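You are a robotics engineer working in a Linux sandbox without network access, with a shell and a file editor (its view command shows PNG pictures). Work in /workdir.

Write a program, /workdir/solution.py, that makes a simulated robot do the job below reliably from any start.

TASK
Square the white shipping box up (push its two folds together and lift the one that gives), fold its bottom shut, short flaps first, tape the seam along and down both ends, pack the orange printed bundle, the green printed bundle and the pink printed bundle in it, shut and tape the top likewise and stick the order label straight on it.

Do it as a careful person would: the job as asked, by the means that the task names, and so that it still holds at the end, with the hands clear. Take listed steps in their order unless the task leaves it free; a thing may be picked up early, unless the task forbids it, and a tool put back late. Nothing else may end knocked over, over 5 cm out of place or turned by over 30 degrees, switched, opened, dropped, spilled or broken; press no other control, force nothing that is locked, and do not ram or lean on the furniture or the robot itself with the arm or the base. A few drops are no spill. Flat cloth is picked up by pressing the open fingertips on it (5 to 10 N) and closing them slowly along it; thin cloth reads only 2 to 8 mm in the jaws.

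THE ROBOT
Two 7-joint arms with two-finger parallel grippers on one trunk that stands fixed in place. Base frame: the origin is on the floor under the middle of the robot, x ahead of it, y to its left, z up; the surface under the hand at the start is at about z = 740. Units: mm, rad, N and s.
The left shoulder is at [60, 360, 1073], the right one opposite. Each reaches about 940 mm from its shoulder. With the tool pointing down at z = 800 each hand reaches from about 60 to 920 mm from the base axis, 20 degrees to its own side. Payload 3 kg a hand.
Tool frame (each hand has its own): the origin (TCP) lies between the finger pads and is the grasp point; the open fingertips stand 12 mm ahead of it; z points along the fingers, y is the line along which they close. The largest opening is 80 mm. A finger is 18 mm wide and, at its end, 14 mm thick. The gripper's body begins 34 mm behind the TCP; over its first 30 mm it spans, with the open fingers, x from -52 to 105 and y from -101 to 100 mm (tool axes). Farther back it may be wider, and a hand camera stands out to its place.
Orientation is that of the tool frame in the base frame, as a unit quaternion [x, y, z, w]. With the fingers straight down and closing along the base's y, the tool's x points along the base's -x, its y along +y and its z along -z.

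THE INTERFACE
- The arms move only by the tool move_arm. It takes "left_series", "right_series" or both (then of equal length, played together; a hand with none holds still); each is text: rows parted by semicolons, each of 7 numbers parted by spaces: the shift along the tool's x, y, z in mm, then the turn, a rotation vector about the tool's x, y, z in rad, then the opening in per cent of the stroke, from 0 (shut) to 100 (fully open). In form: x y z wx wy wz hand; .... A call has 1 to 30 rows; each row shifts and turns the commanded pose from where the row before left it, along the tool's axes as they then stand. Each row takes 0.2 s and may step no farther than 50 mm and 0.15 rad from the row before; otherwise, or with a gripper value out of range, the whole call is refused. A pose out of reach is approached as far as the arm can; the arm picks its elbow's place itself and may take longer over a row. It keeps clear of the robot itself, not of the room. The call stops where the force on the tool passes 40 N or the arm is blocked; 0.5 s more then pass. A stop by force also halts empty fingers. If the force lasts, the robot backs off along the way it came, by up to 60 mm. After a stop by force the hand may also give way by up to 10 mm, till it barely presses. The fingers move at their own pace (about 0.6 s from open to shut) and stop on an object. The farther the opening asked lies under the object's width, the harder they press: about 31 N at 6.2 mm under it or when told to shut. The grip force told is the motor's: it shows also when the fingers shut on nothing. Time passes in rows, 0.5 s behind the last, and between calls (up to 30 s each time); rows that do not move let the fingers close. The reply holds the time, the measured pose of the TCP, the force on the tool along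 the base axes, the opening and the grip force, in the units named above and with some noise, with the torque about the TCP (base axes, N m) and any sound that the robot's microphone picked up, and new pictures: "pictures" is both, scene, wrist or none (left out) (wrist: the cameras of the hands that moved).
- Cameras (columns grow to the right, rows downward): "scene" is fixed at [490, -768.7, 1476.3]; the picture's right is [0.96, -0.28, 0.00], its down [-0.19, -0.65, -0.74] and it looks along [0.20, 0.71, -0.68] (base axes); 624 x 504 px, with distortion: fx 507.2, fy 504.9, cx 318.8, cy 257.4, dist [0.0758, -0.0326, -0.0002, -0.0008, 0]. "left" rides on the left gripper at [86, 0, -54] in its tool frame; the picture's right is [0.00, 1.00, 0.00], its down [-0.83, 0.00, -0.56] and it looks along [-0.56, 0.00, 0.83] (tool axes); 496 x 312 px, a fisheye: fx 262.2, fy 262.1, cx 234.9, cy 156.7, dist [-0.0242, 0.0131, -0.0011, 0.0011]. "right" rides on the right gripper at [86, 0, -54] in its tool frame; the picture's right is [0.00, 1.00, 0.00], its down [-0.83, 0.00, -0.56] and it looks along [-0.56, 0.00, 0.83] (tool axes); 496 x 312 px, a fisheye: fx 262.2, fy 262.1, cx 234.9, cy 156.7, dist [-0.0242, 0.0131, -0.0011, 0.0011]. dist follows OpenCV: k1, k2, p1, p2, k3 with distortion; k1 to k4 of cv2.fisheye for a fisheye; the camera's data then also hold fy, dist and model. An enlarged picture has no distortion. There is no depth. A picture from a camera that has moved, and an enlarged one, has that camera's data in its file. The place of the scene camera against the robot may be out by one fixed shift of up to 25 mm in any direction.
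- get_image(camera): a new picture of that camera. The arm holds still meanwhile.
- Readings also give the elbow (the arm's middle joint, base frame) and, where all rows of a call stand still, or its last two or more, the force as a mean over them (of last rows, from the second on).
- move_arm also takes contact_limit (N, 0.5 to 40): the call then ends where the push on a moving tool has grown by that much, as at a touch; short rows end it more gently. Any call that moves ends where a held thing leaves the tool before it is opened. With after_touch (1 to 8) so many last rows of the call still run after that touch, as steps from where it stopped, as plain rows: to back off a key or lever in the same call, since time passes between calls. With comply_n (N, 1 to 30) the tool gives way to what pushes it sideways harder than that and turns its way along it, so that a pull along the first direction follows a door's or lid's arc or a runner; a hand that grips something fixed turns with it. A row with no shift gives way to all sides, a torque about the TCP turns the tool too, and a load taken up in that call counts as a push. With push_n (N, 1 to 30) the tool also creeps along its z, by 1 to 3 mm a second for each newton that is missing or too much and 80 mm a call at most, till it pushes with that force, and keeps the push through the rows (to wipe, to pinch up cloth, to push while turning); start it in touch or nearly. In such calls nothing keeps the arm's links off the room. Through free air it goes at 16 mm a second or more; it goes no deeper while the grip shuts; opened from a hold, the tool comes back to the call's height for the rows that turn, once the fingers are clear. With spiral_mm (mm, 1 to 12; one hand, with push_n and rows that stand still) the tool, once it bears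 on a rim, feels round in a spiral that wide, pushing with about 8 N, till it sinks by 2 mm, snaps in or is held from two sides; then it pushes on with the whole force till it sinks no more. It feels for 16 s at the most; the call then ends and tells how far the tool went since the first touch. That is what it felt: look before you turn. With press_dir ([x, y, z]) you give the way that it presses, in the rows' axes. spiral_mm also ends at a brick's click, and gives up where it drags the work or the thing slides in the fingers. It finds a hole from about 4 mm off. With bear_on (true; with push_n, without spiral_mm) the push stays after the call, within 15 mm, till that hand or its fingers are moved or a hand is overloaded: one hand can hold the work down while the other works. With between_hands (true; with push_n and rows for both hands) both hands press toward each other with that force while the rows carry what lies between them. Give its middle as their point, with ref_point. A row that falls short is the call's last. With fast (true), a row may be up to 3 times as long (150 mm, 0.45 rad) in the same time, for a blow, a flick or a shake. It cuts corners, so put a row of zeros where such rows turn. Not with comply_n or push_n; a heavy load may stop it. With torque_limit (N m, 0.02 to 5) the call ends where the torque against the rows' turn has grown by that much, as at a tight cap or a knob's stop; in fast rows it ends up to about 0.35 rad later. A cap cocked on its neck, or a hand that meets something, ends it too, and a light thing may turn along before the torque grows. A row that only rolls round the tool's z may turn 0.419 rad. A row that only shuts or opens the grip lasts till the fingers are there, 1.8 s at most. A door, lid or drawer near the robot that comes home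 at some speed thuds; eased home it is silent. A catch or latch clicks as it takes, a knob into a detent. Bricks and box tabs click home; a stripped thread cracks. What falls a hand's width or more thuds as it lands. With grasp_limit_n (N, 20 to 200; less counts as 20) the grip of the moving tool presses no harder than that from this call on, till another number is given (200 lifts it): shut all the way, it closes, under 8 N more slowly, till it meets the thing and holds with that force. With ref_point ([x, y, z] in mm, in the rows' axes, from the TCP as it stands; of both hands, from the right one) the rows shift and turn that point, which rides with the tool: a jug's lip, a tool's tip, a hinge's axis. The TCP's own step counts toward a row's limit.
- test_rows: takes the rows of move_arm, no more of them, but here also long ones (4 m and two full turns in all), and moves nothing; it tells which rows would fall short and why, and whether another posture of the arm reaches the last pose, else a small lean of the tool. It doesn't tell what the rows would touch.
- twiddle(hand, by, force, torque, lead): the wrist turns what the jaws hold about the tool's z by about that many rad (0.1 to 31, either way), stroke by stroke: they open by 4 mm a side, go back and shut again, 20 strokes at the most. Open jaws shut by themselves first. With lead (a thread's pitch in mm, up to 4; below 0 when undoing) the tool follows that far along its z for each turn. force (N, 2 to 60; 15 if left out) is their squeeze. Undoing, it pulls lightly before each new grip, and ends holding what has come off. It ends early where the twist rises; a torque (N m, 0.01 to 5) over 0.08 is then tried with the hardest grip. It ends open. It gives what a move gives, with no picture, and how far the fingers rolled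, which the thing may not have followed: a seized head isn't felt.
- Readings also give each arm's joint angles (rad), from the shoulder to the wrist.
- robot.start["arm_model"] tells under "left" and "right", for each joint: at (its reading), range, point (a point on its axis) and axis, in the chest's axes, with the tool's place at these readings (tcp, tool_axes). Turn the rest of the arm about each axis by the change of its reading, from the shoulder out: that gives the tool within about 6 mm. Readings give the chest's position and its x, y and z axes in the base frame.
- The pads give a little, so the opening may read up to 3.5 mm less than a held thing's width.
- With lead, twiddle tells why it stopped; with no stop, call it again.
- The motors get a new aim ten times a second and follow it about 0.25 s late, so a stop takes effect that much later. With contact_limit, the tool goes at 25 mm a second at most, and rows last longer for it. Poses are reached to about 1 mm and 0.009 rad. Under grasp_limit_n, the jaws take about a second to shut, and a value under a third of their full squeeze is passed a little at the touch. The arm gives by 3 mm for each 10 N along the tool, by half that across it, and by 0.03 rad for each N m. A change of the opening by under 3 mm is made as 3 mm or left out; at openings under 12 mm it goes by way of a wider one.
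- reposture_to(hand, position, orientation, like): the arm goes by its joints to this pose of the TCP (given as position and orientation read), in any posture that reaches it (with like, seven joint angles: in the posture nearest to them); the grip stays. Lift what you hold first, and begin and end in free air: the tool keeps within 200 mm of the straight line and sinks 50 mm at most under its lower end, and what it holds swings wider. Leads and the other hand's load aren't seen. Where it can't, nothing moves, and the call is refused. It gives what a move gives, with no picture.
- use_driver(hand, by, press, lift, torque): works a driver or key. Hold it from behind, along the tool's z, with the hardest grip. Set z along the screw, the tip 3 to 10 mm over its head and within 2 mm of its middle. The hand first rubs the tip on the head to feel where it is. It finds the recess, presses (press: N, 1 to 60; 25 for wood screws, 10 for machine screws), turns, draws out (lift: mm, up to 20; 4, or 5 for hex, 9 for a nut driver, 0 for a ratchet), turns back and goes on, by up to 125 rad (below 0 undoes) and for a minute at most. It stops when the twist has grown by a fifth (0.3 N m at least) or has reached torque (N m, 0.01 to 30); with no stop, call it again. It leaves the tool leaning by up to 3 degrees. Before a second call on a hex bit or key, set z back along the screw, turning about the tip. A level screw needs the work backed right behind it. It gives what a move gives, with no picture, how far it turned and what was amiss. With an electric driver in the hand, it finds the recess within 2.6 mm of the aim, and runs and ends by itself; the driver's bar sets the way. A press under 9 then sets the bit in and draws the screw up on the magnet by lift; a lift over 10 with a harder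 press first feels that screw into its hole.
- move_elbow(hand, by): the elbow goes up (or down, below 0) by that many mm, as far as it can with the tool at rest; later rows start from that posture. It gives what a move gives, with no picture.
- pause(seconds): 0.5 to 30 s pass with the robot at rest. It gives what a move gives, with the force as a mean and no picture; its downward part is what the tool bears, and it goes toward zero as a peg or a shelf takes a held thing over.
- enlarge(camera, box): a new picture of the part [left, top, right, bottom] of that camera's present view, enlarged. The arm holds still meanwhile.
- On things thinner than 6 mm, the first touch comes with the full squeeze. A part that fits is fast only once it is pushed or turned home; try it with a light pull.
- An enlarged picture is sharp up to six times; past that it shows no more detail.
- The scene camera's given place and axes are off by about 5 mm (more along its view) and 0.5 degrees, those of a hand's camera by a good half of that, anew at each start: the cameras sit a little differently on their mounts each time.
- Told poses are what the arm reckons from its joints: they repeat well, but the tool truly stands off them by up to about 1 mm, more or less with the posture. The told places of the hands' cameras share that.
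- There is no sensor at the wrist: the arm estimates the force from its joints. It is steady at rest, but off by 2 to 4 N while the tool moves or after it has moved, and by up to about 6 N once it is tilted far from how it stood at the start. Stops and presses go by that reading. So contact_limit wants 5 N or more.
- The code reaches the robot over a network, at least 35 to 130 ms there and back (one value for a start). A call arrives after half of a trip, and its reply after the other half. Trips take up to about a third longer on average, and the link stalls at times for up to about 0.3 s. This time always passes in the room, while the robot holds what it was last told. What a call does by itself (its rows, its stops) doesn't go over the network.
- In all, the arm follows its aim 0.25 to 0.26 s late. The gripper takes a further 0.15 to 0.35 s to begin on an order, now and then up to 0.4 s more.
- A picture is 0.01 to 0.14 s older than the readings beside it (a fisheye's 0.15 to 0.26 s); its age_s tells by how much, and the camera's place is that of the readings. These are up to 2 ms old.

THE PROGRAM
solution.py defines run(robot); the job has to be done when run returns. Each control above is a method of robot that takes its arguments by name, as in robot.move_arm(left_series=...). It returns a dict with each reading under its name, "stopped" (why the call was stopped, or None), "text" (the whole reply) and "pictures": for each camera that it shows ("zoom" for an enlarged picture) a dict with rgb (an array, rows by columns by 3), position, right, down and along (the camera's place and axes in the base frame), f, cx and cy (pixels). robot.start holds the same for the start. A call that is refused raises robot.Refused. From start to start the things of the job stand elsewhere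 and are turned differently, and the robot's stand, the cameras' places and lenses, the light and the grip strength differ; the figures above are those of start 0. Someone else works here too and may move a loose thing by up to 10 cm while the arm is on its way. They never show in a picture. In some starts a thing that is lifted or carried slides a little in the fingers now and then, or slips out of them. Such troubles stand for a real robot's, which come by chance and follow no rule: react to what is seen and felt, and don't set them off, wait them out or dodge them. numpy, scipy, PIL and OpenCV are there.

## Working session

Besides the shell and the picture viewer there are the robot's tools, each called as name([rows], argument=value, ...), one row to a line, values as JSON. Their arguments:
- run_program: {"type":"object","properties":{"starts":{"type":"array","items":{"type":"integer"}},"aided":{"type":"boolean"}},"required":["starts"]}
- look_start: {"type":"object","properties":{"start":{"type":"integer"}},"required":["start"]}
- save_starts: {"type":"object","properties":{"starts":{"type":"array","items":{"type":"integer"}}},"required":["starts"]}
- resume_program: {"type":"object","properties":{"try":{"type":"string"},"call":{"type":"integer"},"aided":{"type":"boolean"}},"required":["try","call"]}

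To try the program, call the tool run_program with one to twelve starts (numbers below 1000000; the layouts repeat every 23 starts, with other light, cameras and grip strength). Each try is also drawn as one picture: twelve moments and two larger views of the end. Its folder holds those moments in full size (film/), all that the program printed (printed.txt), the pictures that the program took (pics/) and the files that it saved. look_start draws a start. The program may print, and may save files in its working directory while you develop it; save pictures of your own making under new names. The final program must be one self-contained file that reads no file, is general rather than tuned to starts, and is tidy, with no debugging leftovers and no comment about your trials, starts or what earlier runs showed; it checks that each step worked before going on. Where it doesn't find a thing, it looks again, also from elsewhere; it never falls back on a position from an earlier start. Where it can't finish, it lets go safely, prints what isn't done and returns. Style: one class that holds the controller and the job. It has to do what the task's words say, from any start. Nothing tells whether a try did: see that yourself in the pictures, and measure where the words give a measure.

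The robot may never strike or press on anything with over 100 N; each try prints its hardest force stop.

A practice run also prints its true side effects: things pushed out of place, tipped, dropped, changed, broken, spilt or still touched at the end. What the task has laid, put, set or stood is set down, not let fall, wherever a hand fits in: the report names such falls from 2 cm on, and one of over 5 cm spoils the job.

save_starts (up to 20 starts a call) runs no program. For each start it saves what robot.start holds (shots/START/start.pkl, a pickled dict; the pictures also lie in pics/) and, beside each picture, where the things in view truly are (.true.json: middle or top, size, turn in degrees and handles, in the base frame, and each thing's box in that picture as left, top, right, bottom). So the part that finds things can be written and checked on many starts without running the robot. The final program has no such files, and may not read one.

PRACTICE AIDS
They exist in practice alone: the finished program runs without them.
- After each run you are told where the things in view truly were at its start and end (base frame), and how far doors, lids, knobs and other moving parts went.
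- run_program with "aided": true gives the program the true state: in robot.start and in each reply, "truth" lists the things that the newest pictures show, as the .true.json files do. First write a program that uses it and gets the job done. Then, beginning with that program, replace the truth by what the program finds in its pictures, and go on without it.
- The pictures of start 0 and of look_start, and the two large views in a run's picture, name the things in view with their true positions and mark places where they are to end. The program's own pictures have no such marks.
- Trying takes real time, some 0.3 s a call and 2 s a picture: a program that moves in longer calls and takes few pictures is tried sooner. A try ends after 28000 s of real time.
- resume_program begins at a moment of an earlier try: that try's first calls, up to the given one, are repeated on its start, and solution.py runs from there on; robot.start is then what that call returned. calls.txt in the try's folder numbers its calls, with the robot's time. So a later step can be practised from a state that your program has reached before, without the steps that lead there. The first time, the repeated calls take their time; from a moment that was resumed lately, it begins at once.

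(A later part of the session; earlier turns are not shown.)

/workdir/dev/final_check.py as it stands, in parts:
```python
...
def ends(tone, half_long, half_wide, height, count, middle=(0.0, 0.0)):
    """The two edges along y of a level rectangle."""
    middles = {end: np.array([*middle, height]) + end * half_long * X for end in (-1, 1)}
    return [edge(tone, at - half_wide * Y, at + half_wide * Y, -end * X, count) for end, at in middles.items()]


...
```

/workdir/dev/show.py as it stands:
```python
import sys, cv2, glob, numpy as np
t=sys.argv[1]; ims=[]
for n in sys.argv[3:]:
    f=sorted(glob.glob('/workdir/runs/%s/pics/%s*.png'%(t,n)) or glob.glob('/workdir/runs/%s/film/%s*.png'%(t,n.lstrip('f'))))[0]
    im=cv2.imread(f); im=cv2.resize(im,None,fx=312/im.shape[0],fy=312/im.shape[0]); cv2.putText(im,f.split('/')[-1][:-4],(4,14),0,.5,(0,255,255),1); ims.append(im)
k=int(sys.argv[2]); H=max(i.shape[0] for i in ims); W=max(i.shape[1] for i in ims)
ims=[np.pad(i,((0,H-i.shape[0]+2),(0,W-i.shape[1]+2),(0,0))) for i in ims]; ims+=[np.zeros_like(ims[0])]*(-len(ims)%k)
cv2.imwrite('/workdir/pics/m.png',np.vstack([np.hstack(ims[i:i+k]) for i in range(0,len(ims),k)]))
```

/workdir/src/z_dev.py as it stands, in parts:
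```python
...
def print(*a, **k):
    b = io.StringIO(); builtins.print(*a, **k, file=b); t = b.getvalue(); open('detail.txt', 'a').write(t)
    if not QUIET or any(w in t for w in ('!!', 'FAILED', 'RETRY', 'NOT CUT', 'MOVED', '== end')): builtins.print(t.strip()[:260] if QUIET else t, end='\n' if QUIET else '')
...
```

```bash
cd /workdir; grep -n "    def " src/e_job.py | sed -n '40,100p' | tr '\n' ';' | sed 's/    def //g'; echo; sed -n '/# -* label/,$p' src/e_job.py
```

```text
347:    room(footprint, shift):;350:    roll(spot):;363:on_roll(self, point, shift):;365:    leaned(heading):;368:    room(block, heading):;381:tip_gun(self):;395:level_gun(self):;406:right_gun(self):;408:    on_end(spot, camera, up, ahead=0.0, lean=0.0):;431:make_room_at_gun(self):;451:grip_gun(self):;466:fetch_gun(self, end):;492:lay_gun(self):;510:return_gun(self):;517:with_gun(self, end, along, up, lean=0.0, twist=0.0):;527:roller(self, end):;532:tape_far_end(self, end):;554:tape_seam(self, end):;579:tape_near_end(self, end):;599:cut_tape(self, end, push):;615:tape(self, end):;632:seal(self, end):;650:hold_box_top(self, end, along):;657:leave_box_top(self):;663:turn_over(self):;667:    on_wall(hand, height, apart, part, back=0.0):;688:spread(self):;692:    on_flap(hand, outward, up, lean=0.0):;704:faults(self, hand, waypoint, box):;711:grasp_for(self, colour, spot, box):;728:drag_for(self, colour):;748:pick_bundle(self, colour):;775:return_bundle(self, hand, grip):;782:with_bundle(self, aside, height, roll):;788:lay_in(self, colour):;806:pack(self, colour):;814:with_label(point, forward, pitch, opening):;818:peel_label(self):;824:    at_bar(back, up, pitch, opening):;837:fetch_label(self):;846:lay_label(self):;851:    over_box(along, up, pitch, opening=0.0):;868:rub_label(self):;880:stick_label(self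):;894:release(self):;901:let_go(self):;908:persist(self, step, is_done):;922:advance(self, step, result):;926:steps(self):;941:work(self):;
    # ------------------------------------------------------------ labelling

    @staticmethod
    def with_label(point, forward, pitch, opening):
        """Fingers pointing forward and down by pitch, closing from above and below."""
        return point, frame(cos(pitch) * forward - sin(pitch) * Z, np.cross(Z, forward)), opening

    def peel_label(self):
        """Pinch the label's free end and lift it off the feeder."""
        self.look_at('label', 1020.0)
        centre, forward, _ = axes(self.things['label'], LABEL_HEIGHT)
        bar = centre - 36.0 * forward

        def at_bar(back, up, pitch, opening):
            return self.with_label(bar + up * Z - back * (cos(32) * forward - sin(32) * Z), forward, pitch, opening)

        self.travel(950.0, right=at_bar(130, 80, 90, 50.0))
        self.move(right=[at_bar(98, 22, 32, 50.0), at_bar(48, 2, 32, 50.0)], step=25.0, swing=5.0)
        self.move(right=at_bar(18, 2, 32, 50.0), step=4.0, settle=1, contact_limit=12)
        self.move(right=at_bar(18, 7, 32, 50.0), step=3.0)
        self.grip(0.0, 'right')
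        self.move(right=at_bar(22, 20, 32, 0.0), step=3.0)
        self.move(right=at_bar(18, 122, 32, 0.0), step=5.0)
        self.move(right=at_bar(70, 190, 45, 0.0), step=15.0, swing=5.0, settle=1)
        self.trace('peeled')

    def fetch_label(self):
        for _ in range(3):
            with suppress(RuntimeError):
                self.peel_label()
                if not self.sees_label_on_feeder():
                    return
            self.let_go()
        raise RuntimeError('the label does not come off the feeder')

    def lay_label(self):
        """Lay the label along one flap from its far edge; hold the box while the fingers pull off the glue."""
        self.watch_box('left')
        centre, u, n = axes(self.box, CREASES['top'][1] + CARD / 2)

        def over_box(along, up, pitch, opening=0.0):
            return self.with_label(centre + along * u - LABEL_ASIDE * n + up * Z, u, pitch, opening)

        self.repose('right', over_box(-15, 210, 45), 'label')
        self.move(right=over_box(-7, 120, 45), step=15.0, settle=3)
        self.move(right=over_box(-7, 86, 45), step=3.0, settle=2)
        self.move(right=[over_box(57 - 105.5 * cos(angle), 105.5 * sin(angle), pitch)
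                         for angle, pitch in ((45, 46), (35, 50), (25, 56), (18, 62))], step=4.0, settle=2)
        self.trace('laid')
        self.hold_box_top('top', 75.0)
        self.grip(25.0, 'right')
        self.move(right=[over_box(-60, 33, 70, 25.0), over_box(-80, 38, 80, 25.0)], step=3.0)
        self.move(right=over_box(-90, 100, 90, 25.0), step=8.0, settle=1)
        self.trace('let go')
        self.leave_box_top()
        self.look('right')

    def rub_label(self):
        centre, u, n = axes(self.box, CREASES['top'][1] + CARD / 2)
        spots = [resting(centre + along * u - LABEL_ASIDE * n, Z, downward(n)) for along in range(42, -43, -28)]
        self.go_home('left')
        self.rise(920.0, 'right')
        self.travel(920.0, right=spots[0])
        for spot in spots:
            self.move(right=shifted(spot, 6.0 * Z), step=10.0, settle=1)
            self.move(right=shifted(spot, -3.0 * Z), step=1.5, settle=2, may_stop=True)
            self.move(right=shifted(spot, 10.0 * Z), step=5.0)
        self.trace('rubbed')

    def stick_label(self):
        """Bring the label onto the box, anew if it stays on a finger, and rub it down."""
        self.go_home('left')
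        self.fetch_label()
        for _ in range(3):
            self.lay_label()
            self.grip(0.0, 'right')
            if self.label_on_box()[0] > 0.4:
                return self.persist(self.rub_label, self.sees_label_straight)
            self.rise(1040.0, 'right', step=15.0)
        raise RuntimeError('the label does not stay on the box')

    # ------------------------------------------------------------ the job

    def release(self):
        """Put down what is being carried."""
        put_down, self.put_down = self.put_down, None
        if put_down:
            with suppress(RuntimeError):
                put_down()

    def let_go(self):
        """Put down what is being carried, open the hands and take them out of the way."""
        self.release()
        self.held = None
        self.move(*((None, None, max(60.0, self.opening[hand])) for hand in HANDS), settle=4, may_stop=True)
        self.go_home()

    def persist(self, step, is_done):
        """Try a step until it is seen to be done, letting go after a mishap."""
        trouble = 'it has no effect'
        for _ in range(4):
            try:
                step()
            except RuntimeError as error:
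                trouble = str(error)
                self.log('\n  RETRY', step, error)
                self.let_go()
            if is_done():
                return
        raise RuntimeError(trouble)

    def advance(self, step, result):
        """Try a step until the box is seen in the state that it leads to."""
        self.persist(step, partial(self.sees_box, result, self.state))

    def steps(self):
        return [('find the things', self.survey),
                ('open the flat box', partial(self.persist, self.open_flat, self.sees_open_sleeve)),
                ('stand it bottom up', partial(self.advance, self.stand_up, 'upturned')),
                ('fold the short bottom flaps', partial(self.advance, self.fold_short_bottom, 'half shut')),
                ('carry it to its place', self.carry_box),
                ('shut and tape the bottom', partial(self.seal, 'bottom')),
                ('turn it over', partial(self.advance, self.turn_over, 'upright')),
                ('spread the top flaps', partial(self.advance, self.spread, 'spread')),
                *(('pack the %s bundle' % colour, partial(self.pack, colour)) for colour in COLOURS),
                ('fold the short top flaps', partial(self.persist, self.fold_short_top, self.sees_bundles_covered)),
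                ('shut and tape the top', partial(self.seal, 'top')),
                ('stick the label on', self.stick_label),
                ('take the hands away', self.go_home)]

    def work(self):
        steps = self.steps()
        for index, (name, step) in enumerate(steps):
            try:
                step()
            except (RuntimeError, self.robot.Refused) as error:
                print('Could not %s: %s.' % (name, error))
                print('Not done:', ', '.join(left for left, _ in steps[index:]) + '.')
                with suppress(RuntimeError, self.robot.Refused):
                    self.let_go()
                return
        print('The box is packed, taped and labelled.')
```

```bash
cd /workdir/dev; python3 show.py 146_start239 4 238 250 257 264 280 286 290 306 312 317 328 337 343 355 362 377; python3 - <<'E'
import cv2
im=cv2.imread('/workdir/pics/m.png'); cv2.imwrite('/workdir/pics/m239.png',cv2.resize(im,None,fx=.7,fy=.7,interpolation=cv2.INTER_AREA))
E
ls ../runs/146_start236/pics | grep png | tr '\n' ' '; sed -n 704,812p ../src/e_job.py
```

```text
000_left.png 000_right.png 000_scene.png 001_left.png 002_right.png 006_left.png 007_right.png 010_left.png 011_right.png 014_left.png 015_right.png 024_left.png 025_right.png 044_left.png 045_right.png 068_left.png 069_right.png 078_left.png 079_right.png 084_left.png 085_right.png 088_left.png 089_right.png 103_left.png 104_right.png 117_right.png 122_right.png 132_right.png 136_right.png 188_right.png 191_left.png 192_right.png 211_left.png 212_right.png 220_left.png 221_right.png 226_left.png 238_left.png 239_right.png 244_left.png 249_left.png 264_left.png 277_right.png 284_left.png 285_right.png 290_left.png 303_right.png 312_left.png 313_right.png 318_left.png 331_right.png 338_left.png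 339_right.png 352_left.png 353_right.png 377_right.png 382_right.png 391_right.png 394_right.png 444_right.png 446_left.png 447_right.png 451_right.png 460_right.png 462_left.png 476_right.png 501_left.png 502_right.png     def faults(self, hand, waypoint, box):
        """By how much a hand that is low over the table exceeds what the arm can do and the room that it has."""
        joint = last_joint(hand, waypoint)
        room = hand_clearance(waypoint, {'box': box, 'label': self.things['label']})
        excesses = [stretch(hand, waypoint) - REACH - 6.0, joint - 105.0, -200.0 - joint, (10.0 - room) / 2]
        return np.maximum(excesses, 0.0).sum()

    def grasp_for(self, colour, spot, box):
        """Choose how to take a bundle; return cost and faults, the hand, its pose and the bundle's pose in it."""
        others, choices = {name: where for name, where in self.things.items() if name != colour}, []
        for hand, flip, (pitch, roll, off_centre) in product(HANDS, (0.0, 180.0), GRASPS):
            centre, far, _ = axes([*spot[:2], spot[2] + flip], TABLE + 12.0)
            tip, rotation = centre - off_centre * far, turn(far, roll) @ downward(far, pitch, -far)
            place, rotation = reaching(hand, tip - TIP * rotation[:, 2], rotation)
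            lift = max(0.0, np.abs(rotation[2, :2]) @ [FINGER_HALF, 42.0] - 9.0)
            grip, lean = (place + lift * Z, rotation), np.degrees(np.arccos(-rotation[2, 2]))
            lying = rotation.T @ frame(np.cross(rotation[:, 1], far), far)
            held = lying @ [off_centre, 0.0, 2.0 - lift] + TIP * Z, lying
            faults = (self.faults(hand, grip, box) + max(0.0, lean - 18.0)
                      + max(0.0, 4.0 - clearance([*tip[:2], spot[2]], FINGER_HALF, 42.0, others)))
            cost = lean + off_centre / 3 + 10 * (hand == 'right') + stretch(hand, grip) / 100 + 5 * faults
            choices.append((cost, faults, hand, grip, held))
        return min(choices, key=lambda choice: choice[0])

    def drag_for(self, colour):
        """Choose how to slide a bundle to a better place; return the cost, the hand, its waypoint and the shift."""
        spot, choices = self.things[colour], []
        centre, u, _ = axes(spot, TABLE + SECTIONS[0][1])
        others = {'box': self.box, **{name: where for name, where in self.things.items() if name != colour}}
        for (along, heading), distance in product(DRAGS, (50.0, 90.0, 130.0)):
            shift = distance * turn(Z, heading) @ u
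            way = [spot + part * shift for part in (0.0, 0.5, 1.0)]
            room = [min(5.0, clearance(on, BUNDLE_LONG / 2, SECTIONS[0][0] / 2, others)) for on in way]
            beyond = way[2][0] + abs(u[0]) * BUNDLE_LONG / 2 - self.table_edge - TABLE_DEEP
            if min(room) < room[0] or way[2][0] < self.table_edge + 60.0 or min(beyond, shift[0]) > 10.0:
                continue
            cost = self.grasp_for(colour, way[2], self.box)[0] + distance / 10
            for hand, camera, lean in product(HANDS, range(0, 360, 90), (0.0, 15.0)):
                point = centre + along * u
                press = resting(point, Z, reaching(hand, point + TIP * Z, downward(turn(Z, camera) @ u, lean))[1])
                faults = sum(self.faults(hand, shifted(press, part * shift), self.box) for part in (0, 1))
                choices.append((cost + 5 * faults + stretch(hand, press) / 100, hand, press, shift))
        return min(choices, key=lambda choice: choice[0], default=(np.inf,))

    def pick_bundle(self, colour):
        """Lift a bundle off the table, sliding it first to where the hand has room; return the hand that has it."""
        for attempt in range(3):
            self.go_home()
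            self.look_at(colour, 1000.0)
            self.follow_things()
            cost, faults, hand, grip, held = self.grasp_for(colour, self.things[colour], self.box)
            self.log('grasp', cost, faults)
            drag = self.drag_for(colour) if faults > 3.0 and attempt < 2 else (np.inf,)
            if drag[0] > cost + 10.0:
                break
            self.go_home()
            self.drag(colour, *drag[1:])
        self.go_home(HANDS[hand == 'left'])
        self.travel(960.0, **{hand: (*grip, 70.0)})
        self.move(**{hand: shifted(grip, 110.0 * Z)}, step=30.0, settle=1)
        self.move(**{hand: grip}, step=5.0, settle=1, contact_limit=10)
        self.grip(0.0, hand)
        self.trace('gripped')
        if not self.section(hand):
            raise RuntimeError('the %s bundle is not in the fingers' % colour)
        self.held = held[0] + (self.section(hand)[1] - SECTIONS[0][1]) / 2 * held[1][:, 2], held[1]
        self.put_down = partial(self.return_bundle, hand, grip)
        self.move(**{hand: shifted(grip, 30.0 * Z)}, step=8.0)
        self.rise(990.0, hand, step=20.0)
        return hand

    def return_bundle(self, hand, grip):
        """Lay the bundle, if it is still in the hand, where it was taken from."""
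        if self.section(hand):
            self.travel(990.0, **{hand: grip}, step=20.0, swing=5.0)
            self.move(**{hand: shifted(grip, 60.0 * Z)}, step=20.0)
            self.move(**{hand: grip}, step=5.0, contact_limit=8, may_stop=True)

    def with_bundle(self, aside, height, roll):
        """The waypoint that has the held bundle's middle over the box, its far end a little down."""
        centre, u, n = axes(self.box, height)
        rotation = turn(u, roll) @ turn(n, 9.0) @ frame(Z, u) @ self.held[1].T
        return centre + aside * n - rotation @ self.held[0], rotation

    def lay_in(self, colour):
        """Lay a bundle in the box; the second one also nudges the first against the wall."""
        enter, leave, roll = {'orange': (40, 40, 8), 'green': (-16, 13, 0), 'pink': (-40, -40, -8)}[colour]
        hand = self.pick_bundle(colour)
        self.travel(990.0, **{hand: self.with_bundle(enter, 960.0, roll)}, step=20.0, swing=5.0, settle=1)
        self.look_at_held_bundle(hand, colour)
        self.move(**{hand: self.with_bundle(enter, 950.0, roll)}, step=12.0, swing=4.0)
        self.move(**{hand: self.with_bundle(enter, 815.0, roll)}, step=12.0)
        self.move(**{hand: self.with_bundle(enter, 775.0, roll)}, step=4.0, contact_limit=5, may_stop=True)
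        if leave != enter:
            nudge = [shifted(self.aim[hand], 3.0 * Z + aside * axes(self.box)[2]) for aside in (0, leave - enter)]
            self.move(**{hand: nudge}, step=3.0, settle=1)
        self.trace('low')
        self.grip(60.0, hand)
        self.held = self.put_down = None
        self.rise(990.0, hand, step=20.0)
        self.trace('out')

    def pack(self, colour):
        faces = {colour} | ({'plain'} - self.faces_in_box())
        self.persist(partial(self.lay_in, colour), partial(self.sees_in_box, faces))
        del self.things[colour]

    # ------------------------------------------------------------ labelling
```

View /workdir/pics/m239.png

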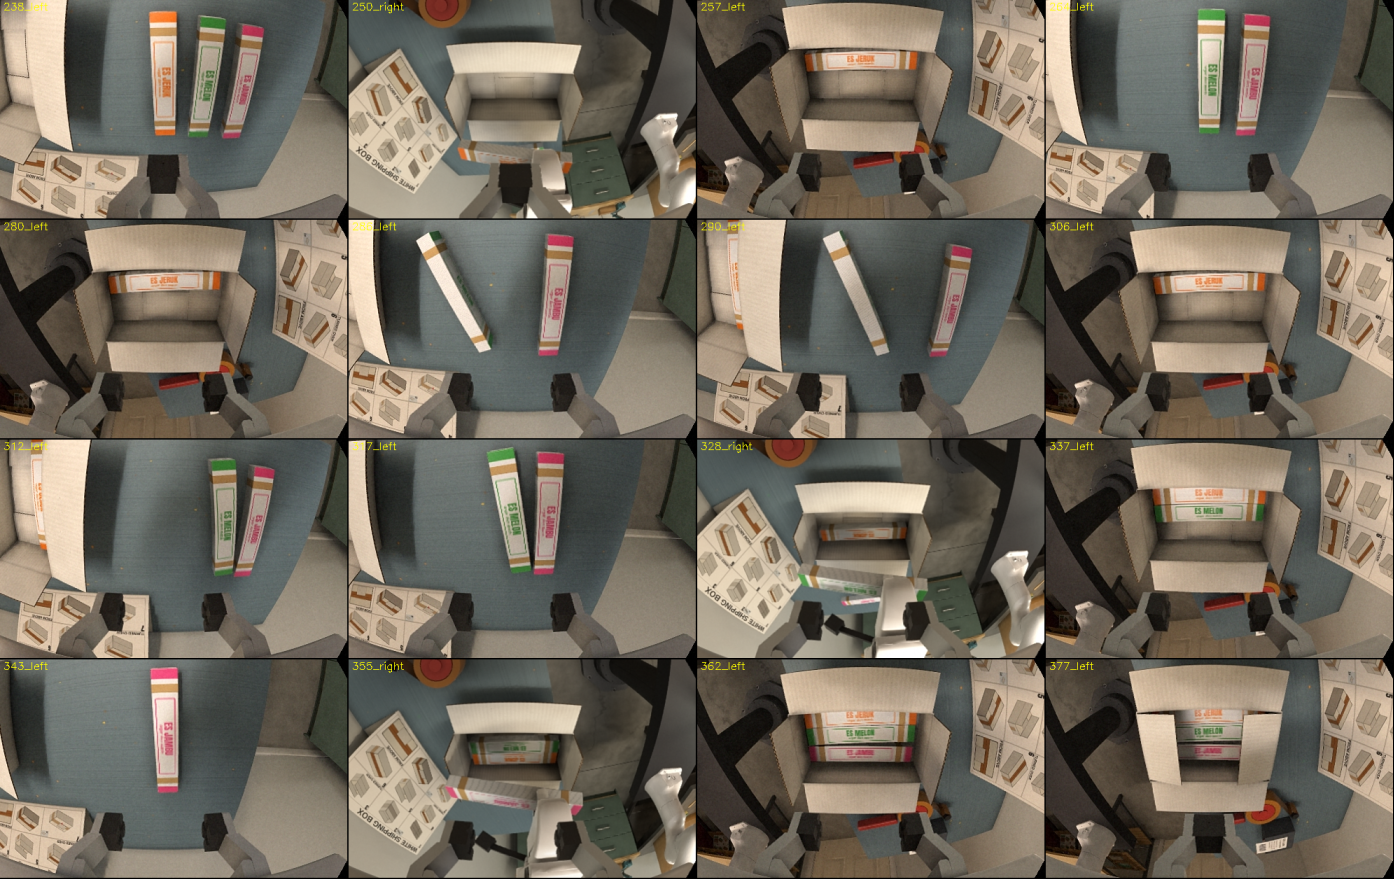

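```bash
cd /workdir/dev; for s in 230 231 232 233 234 235 236 237 238 239; do echo -n "$s: "; ls ../runs/146_start$s/pics | grep png | sed 's/_left.png/L/;s/_right.png/R/' | sed -n '24,200p' | tr '\n' ' '; echo; done; python3 show.py 146_start236 4 226 238 244 249 264 277 284 338; python3 - <<'E'
import cv2
im=cv2.imread('/workdir/pics/m.png'); cv2.imwrite('/workdir/pics/m236.png',cv2.resize(im,None,fx=.7,fy=.7,interpolation=cv2.INTER_AREA))
import glob, numpy as np
ims=[]
for s in range(230,240):
    f=cv2.imread('/workdir/runs/146_start%d/film.png'%s)
    last=sorted(glob.glob('/workdir/runs/146_start%d/pics/*_right.png'%s))[-1]
    a=cv2.imread(last); cv2.putText(a,str(s),(4,18),0,.6,(0,255,255),2); ims.append(a)
ims+= [np.zeros_like(ims[0])]*2
m=np.vstack([np.hstack(ims[i:i+4]) for i in (0,4,8)]); cv2.imwrite('/workdir/pics/ends.png',cv2.resize(m,None,fx=.8,fy=.8,interpolation=cv2.INTER_AREA))
E
```

```text
230: 103L 104R 117R 122R 132R 136R 194R 197L 198R 217L 218R 226L 227R 232L 244R 252L 253R 258L 270R 278L 279R 285L 298R 305L 306R 320L 321R 345R 350R 353R 404R 406L 407R 411R 420R 422L 436R 459L 460R 
231: 103L 104R 117R 122R 132R 136R 189R 192L 193R 212L 213R 221L 222R 227L 240R 248L 249R 254L 266R 275L 276R 281L 293R 300L 301R 315L 316R 340R 345R 348R 400R 402L 403R 407R 416R 418L 434R 457L 458R 
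232: 103L 104R 117R 122R 125R 182R 184L 185R 205L 206R 213L 214R 220L 232R 239L 240R 246L 258R 266L 267R 272L 285R 293L 294R 307L 308R 332R 337R 340R 390R 392L 393R 397R 406R 409L 422R 445L 446R 
233: 102L 103R 117R 122R 132R 135R 189R 192L 193R 212L 213R 221L 222R 227R 241R 255L 262L 263R 268L 281R 290L 291R 296L 308R 315L 316R 330L 331R 355R 360R 363R 413R 415L 416R 420R 429R 431L 445R 469L 470R 
234: 103L 104R 117R 122R 132R 136R 188R 190L 191R 211L 212R 220L 221R 226L 238R 246L 247R 252L 264R 273L 274R 279L 292R 299L 300R 314L 315R 339R 344R 347R 394R 397L 398R 402R 411R 413L 427R 450L 451R 
235: 102L 103R 117R 122R 125R 178R 181L 182R 201L 202R 210L 211R 216L 228R 236L 237R 242L 255R 264L 265R 270L 283R 291L 292R 305L 306R 330R 335R 338R 388R 390L 391R 395R 404R 407L 420R 443L 444R 
236: 103L 104R 117R 122R 132R 136R 188R 191L 192R 211L 212R 220L 221R 226L 238L 239R 244L 249L 264L 277R 284L 285R 290L 303R 312L 313R 318L 331R 338L 339R 352L 353R 377R 382R 391R 394R 444R 446L 447R 451R 460R 462L 476R 501L 502R 
237: 103L 104R 117R 122R 125R 179R 182L 183R 202L 203R 211L 212R 217L 229R 237L 238R 243L 255R 264L 265R 270L 283R 290L 291R 305L 306R 330R 335R 338R 388R 390L 391R 395R 404R 407L 420R 444L 445R 
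238: 102L 103R 117R 122R 125R 181R 184L 185R 204L 205R 213L 214R 219L 231R 239L 240R 245L 259R 268L 269R 274L 288R 296L 297R 310L 311R 335R 340R 343R 393R 395L 396R 400R 409R 412L 425R 449L 450R 
239: 103L 104R 117R 122R 132R 143R 146R 200R 202L 203R 223L 224R 232L 233R 238L 250R 257L 258R 264L 280L 281R 286L 290L 306L 307R 312L 317L 328R 337L 338R 343L 355R 362L 363R 377L 378R 402R 407R 410R 423R 427R 437R 440R 444R 447R 497R 499L 500R 504R 514R 516L 529R 553L 554R 
```

View /workdir/pics/m236.png

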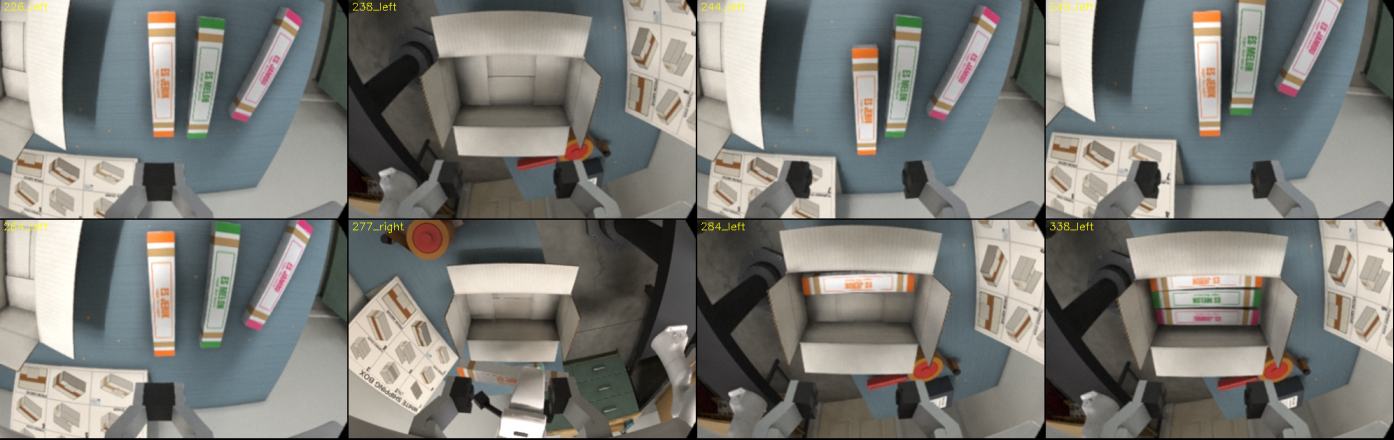

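View /workdir/pics/ends.png

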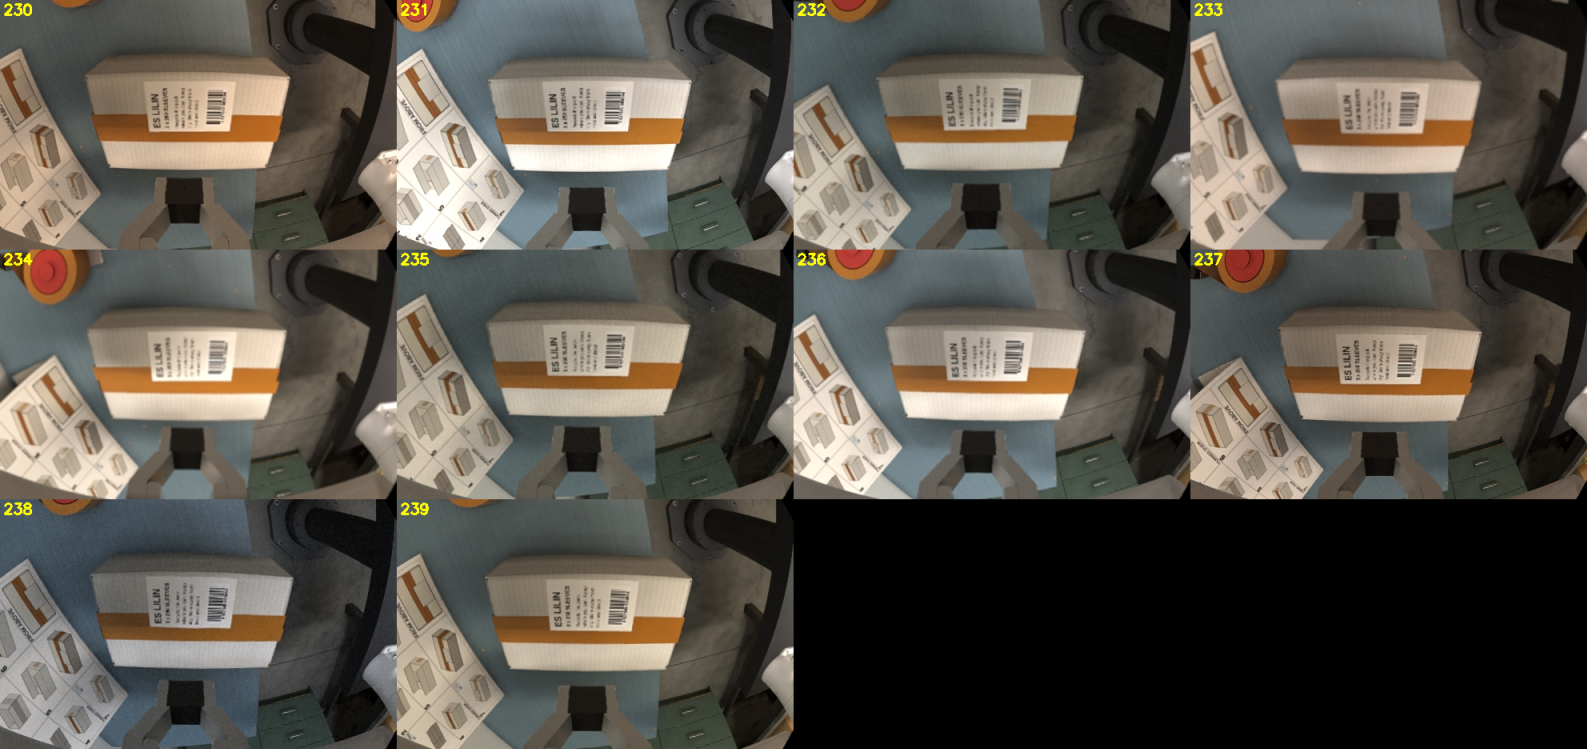

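```bash
cd /workdir/dev; python3 show.py 146_start239 4 122 132 143 146 407 410 423 427 437 440 444 447; python3 - <<'E'
import cv2
im=cv2.imread('/workdir/pics/m.png'); cv2.imwrite('/workdir/pics/m239.png',cv2.resize(im,None,fx=.7,fy=.7,interpolation=cv2.INTER_AREA))
E
sed -n 355,402p ../runs/146_start239/calls.txt | awk '{printf "%s:%s:%s ", $1,$2,substr($4,1,4)}'
```

```text
355:972.4:move 356:974.2:move 357:974.3:get_ 358:975.4:move 359:978.4:repo 360:979.2:move 361:981.7:move 362:981.9:get_ 363:984.1:move 364:985.3:move 365:985.4:get_ 366:988.3:move 367:990.3:move 368:992.5:move 369:994.9:move 370:999.9:move 371:1002.1:move 372:1003.0:move 373:1005.6:move 374:1006.6:move 375:1008.9:repo 376:1009.7:move 377:1012.3:move 378:1012.4:get_ 379:1014.0:move 380:1015.4:repo 381:1017.4:move 382:1017.6:get_ 383:1022.9:move 384:1028.9:move 385:1031.1:move 386:1032.3:move 387:1035.7:move 388:1038.0:move 389:1040.2:move 390:1043.8:move 391:1043.9:get_ 392:1045.9:move 393:1048.7:move 394:1048.8:get_ 395:1050.0:move 396:1052.3:repo 397:1053.9:move 398:1054.0:get_ 399:1057.3:move 400:1058.5:move 401:1058.6:get_ 402:1061.5:move 
```

View /workdir/pics/m239.png

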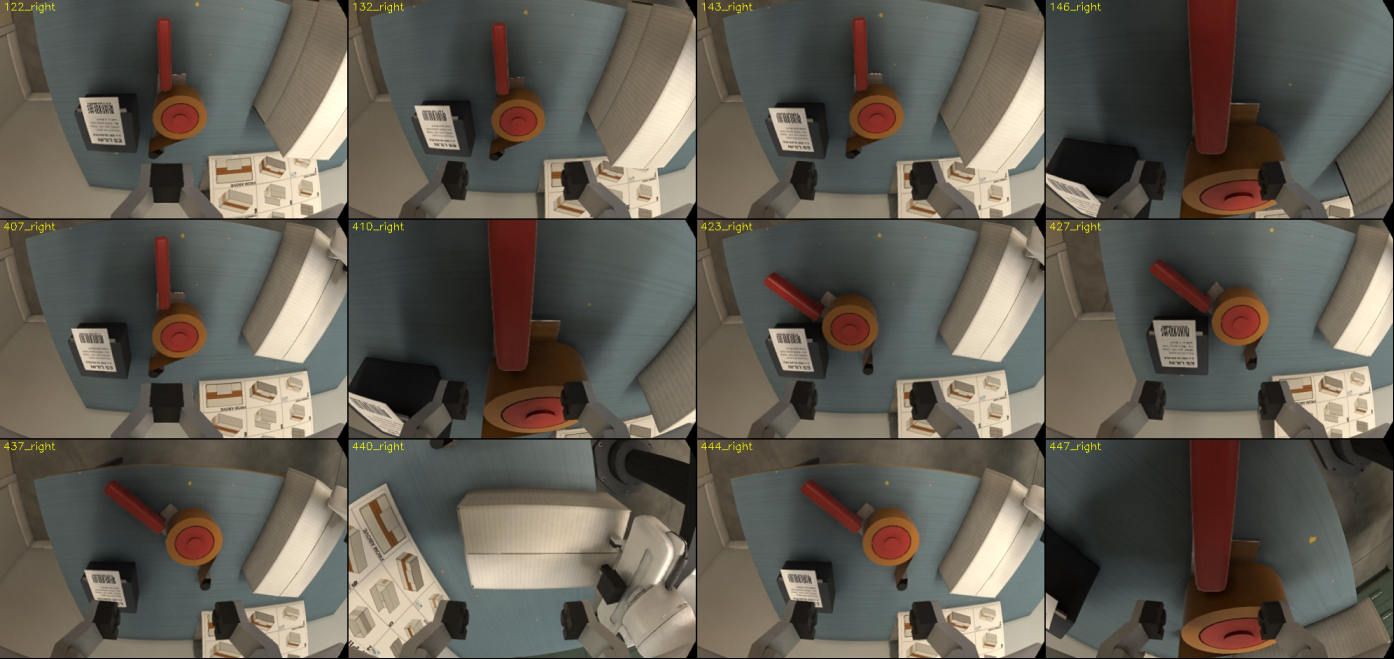

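```bash
cd /workdir; grep -n -E "open\(|pickle|truth|import |print\(|# .*(start|trial|try|run)" solution.py; python3 - <<'E'
import re,ast
s=open('/workdir/solution.py').read()
t=ast.parse(s)
names=[n.name for n in ast.walk(t) if isinstance(n,ast.FunctionDef)]
for n in t.body:
    if isinstance(n,ast.Assign):
        names+=[x.id for x in ast.walk(n.targets[0]) if isinstance(x,ast.Name)]
print('unused:',[n for n in set(names) if len(re.findall(r'\b%s\b'%n,s))<2])
# unused locals
for f in ast.walk(t):
    if isinstance(f,ast.FunctionDef):
        st={x.id for x in ast.walk(f) if isinstance(x,ast.Name) and isinstance(x.ctx,ast.Store)}|{a.arg for a in f.args.args}
        ld={x.id for x in ast.walk(f) if isinstance(x,ast.Name) and isinstance(x.ctx,ast.Load)}
        u=st-ld-{'_','self'}
        if u: print(f.name,u)
E
sed -n 165,222p src/d_look.py; sed -n 632,702p src/e_job.py
```

```text
7:from contextlib import suppress
8:from functools import partial
9:from itertools import product
11:import cv2
12:import numpy as np
13:from scipy.spatial.transform import Rotation
1458:            print('Could not put the tape gun back: %s.' % error)
1765:                print('Could not %s: %s.' % (name, error))
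1766:                print('Not done:', ', '.join(left for left, _ in steps[index:]) + '.')
1770:        print('The box is packed, taped and labelled.')
unused: ['__init__']
        return quality > 0.6

    def label_on_box(self):
        """How well the last pictures show the label over the tape, and how far it is turned against the box."""
        centre, _, n = axes(self.box)
        guess = (*(centre - LABEL_ASIDE * n)[:2], self.box[2])
        spot, _, quality = self.find(stuck_label_model, guess, (40.0, 16.0, 12.0), 4.0)
        self.log('label', quality, spot - self.box)
        self.log_label()
        return quality, abs(spot[2] - self.box[2])

    def sees_label_straight(self):
        self.go_home()
        self.look_at_box('top shut')
        quality, askew = self.label_on_box()
        return quality > 0.45 and askew < 5.0

    def sees_tape(self, end):
        quality = self.find(tape_model, self.box, (0.0, 12.0, 4.0), 4.0, (CREASES[end][1] + CARD / 2, 0.0))[2]
        self.log('tape', quality)
        return quality > 0.75

    def faces_in_box(self):
        """The colours of the end caps that the last pictures show in the box, and 'plain' for an overturned bundle."""
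        centre, u, n = axes(self.box, FLOOR + 35.0)
        along, aside = np.r_[-132:-98, 98:132], np.r_[-84:84]
        points = centre + along[:, None, None] * u + aside[:, None] * n
        faces = {colour for colour, picture in product(COLOURS, self.pictures)
                 if np.sum(sample(picture, colour, points) > 0.6) > 450}
        for (width, height), layers in (SECTIONS[0], 1), (SECTIONS[0], 2), (SECTIONS[1], 1):
            model = partial(overturned_model, width, FLOOR + layers * height)
            if self.find(model, self.box, (30.0, 60.0, 12.0), 6.0)[2] > 0.5:
                faces.add('plain')
        return faces

    def sees_in_box(self, faces):
        self.look_at_box('spread')
        self.log_box(faces)
        return bool(faces & self.faces_in_box())

    def sees_bundles_covered(self):
        return not self.sees_in_box(set(COLOURS))

    def look_at_held_bundle(self, hand, colour):
        """Let the other hand see how the bundle sits in the fingers, and where the box stands under it."""
        self.watch_box(HANDS[hand == 'left'])
        if not self.section(hand):
            raise RuntimeError('the %s bundle has slipped' % colour)
        (place, rotation), picture = self.pose(hand), self.pictures[0]
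        middle, lying = self.held[0] @ self.held[1], rotation @ self.held[1]
        seen = {**picture, 'position': (picture['position'] - place) @ lying,
                **{axis: picture[axis] @ lying for axis in ('right', 'down', 'along')}}
        model = partial(held_model, colour, *self.section(hand), middle)
        (along, *_, pitch), quality = fit([seen], model, (0.0, 0.0, 0.0, 0.0, 10.0), (36.0, 0.0, 0.0, 0.0, 24.0), 6.0)
        self.log('held', quality, along, pitch)
        if quality < 0.18:
            raise RuntimeError('the %s bundle is not seen in the hand' % colour)
        self.held = self.held[1] @ (turn(Y, pitch) @ middle + along * X), self.held[1] @ turn(Y, pitch)
    def seal(self, end):
        """Shut the long flaps and tape them; after a mishap, start again from how they have sprung back."""
        for _ in range(3):
            try:
                if self.state == 'spread':
                    self.fold_spread()
                else:
                    self.fold_long(end)
                self.keep_bent(30)
                self.take_over_flaps(end)
                return self.tape(end)
            except RuntimeError as error:
                trouble = str(error)
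                self.log('\n  RETRY', end, error)
                self.let_go()
            self.look_at_box(self.state, end + ' ajar', end + ' shut')
        raise RuntimeError(trouble)

    def hold_box_top(self, end, along):
        """Come from the side and press on the left flap with the left hand."""
        beside = self.on_seam(end, along, 58, 0, 35, 30, 20)
        self.move(left=[shifted(beside, 140 * axes(self.box)[2] + 40 * Z), beside])
        self.move(left=self.on_seam(end, along, 58, 0, 35, -9, 20), step=6.0, settle=1)
        self.trace('rehold')

    def leave_box_top(self):
        self.move(left=[shifted(self.aim['left'], shift) for shift in (30 * Z, 100 * Z + 150 * Y - 30 * X)], step=25.0)
        self.go_home('left')

    # ------------------------------------------------------------ packing

    def turn_over(self):
        """Take the box between both hands and roll it onto its taped bottom."""
        centre, _, n = axes(self.box)

        def on_wall(hand, height, apart, part, back=0.0):
            point = centre + height * Z + SIDE[hand] * apart * n - back * X
            return self.clamp(point, SIDE[hand] * n, n, 180 * (part - 1), 58 * part - 22)

        for hand in HANDS:
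            self.rise(1100.0, hand)
            self.repose(hand, on_wall(hand, 1130.0, 200.0, 0, 70.0), 'turn')
        self.both(on_wall, [(970.0, 140.0, 0), (853.0, 100.0, 0)], step=30.0)
        self.both(on_wall, [(853.0, HALF_WIDE - 6, 0)], step=4.0, settle=2)
        self.trace('squeezed')
        self.put_down = self.unclamp
        self.both(on_wall, [(935.0, HALF_WIDE - 6, 0)], step=10.0)
        self.both(on_wall, [(935.0, HALF_WIDE - 6, part) for part in np.linspace(0, 1, 33)])
        self.both(on_wall, [(822.0, HALF_WIDE - 6, 1)], step=10.0, settle=1)
        self.both(on_wall, [(800.0, HALF_WIDE - 6, 1)], step=3.0, settle=2, contact_limit=14, may_stop=True)
        self.put_down = None
        self.trace('over')
        self.move(*(shifted(self.aim[hand], 23.0 * SIDE[hand] * n) for hand in HANDS), step=4.0)
        self.both(on_wall, [(950.0, 200.0, 1)])
        self.go_home()

    def spread(self):
        """Bend the long top flaps outward, to give the hand room."""
        centre, _, n = axes(self.box, CREASES['top'][1])

        def on_flap(hand, outward, up, lean=0.0):
            tip = centre + SIDE[hand] * (WIDE / 2 + CARD / 2 + outward) * n + up * Z
            rotation = downward(SIDE[hand] * n, lean)
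            return tip - TIP * rotation[:, 2], rotation, 0.0

        self.travel(970.0, *(on_flap(hand, -22, 120, 15) for hand in HANDS))
        self.both(on_flap, [(-22, 58, 15)], step=20.0)
        self.both(on_flap, [(-5, 58, 12), (15, 52, 8), (30, 38, 4), (38, 18), (36, 0)], step=6.0)
        self.both(on_flap, [(32, -18), (27, -32)], step=5.0, settle=3, contact_limit=20, may_stop=True)
        self.trace('spread')
        self.both(on_flap, [(36, 0), (38, 70), (60, 130)], step=10.0)
```

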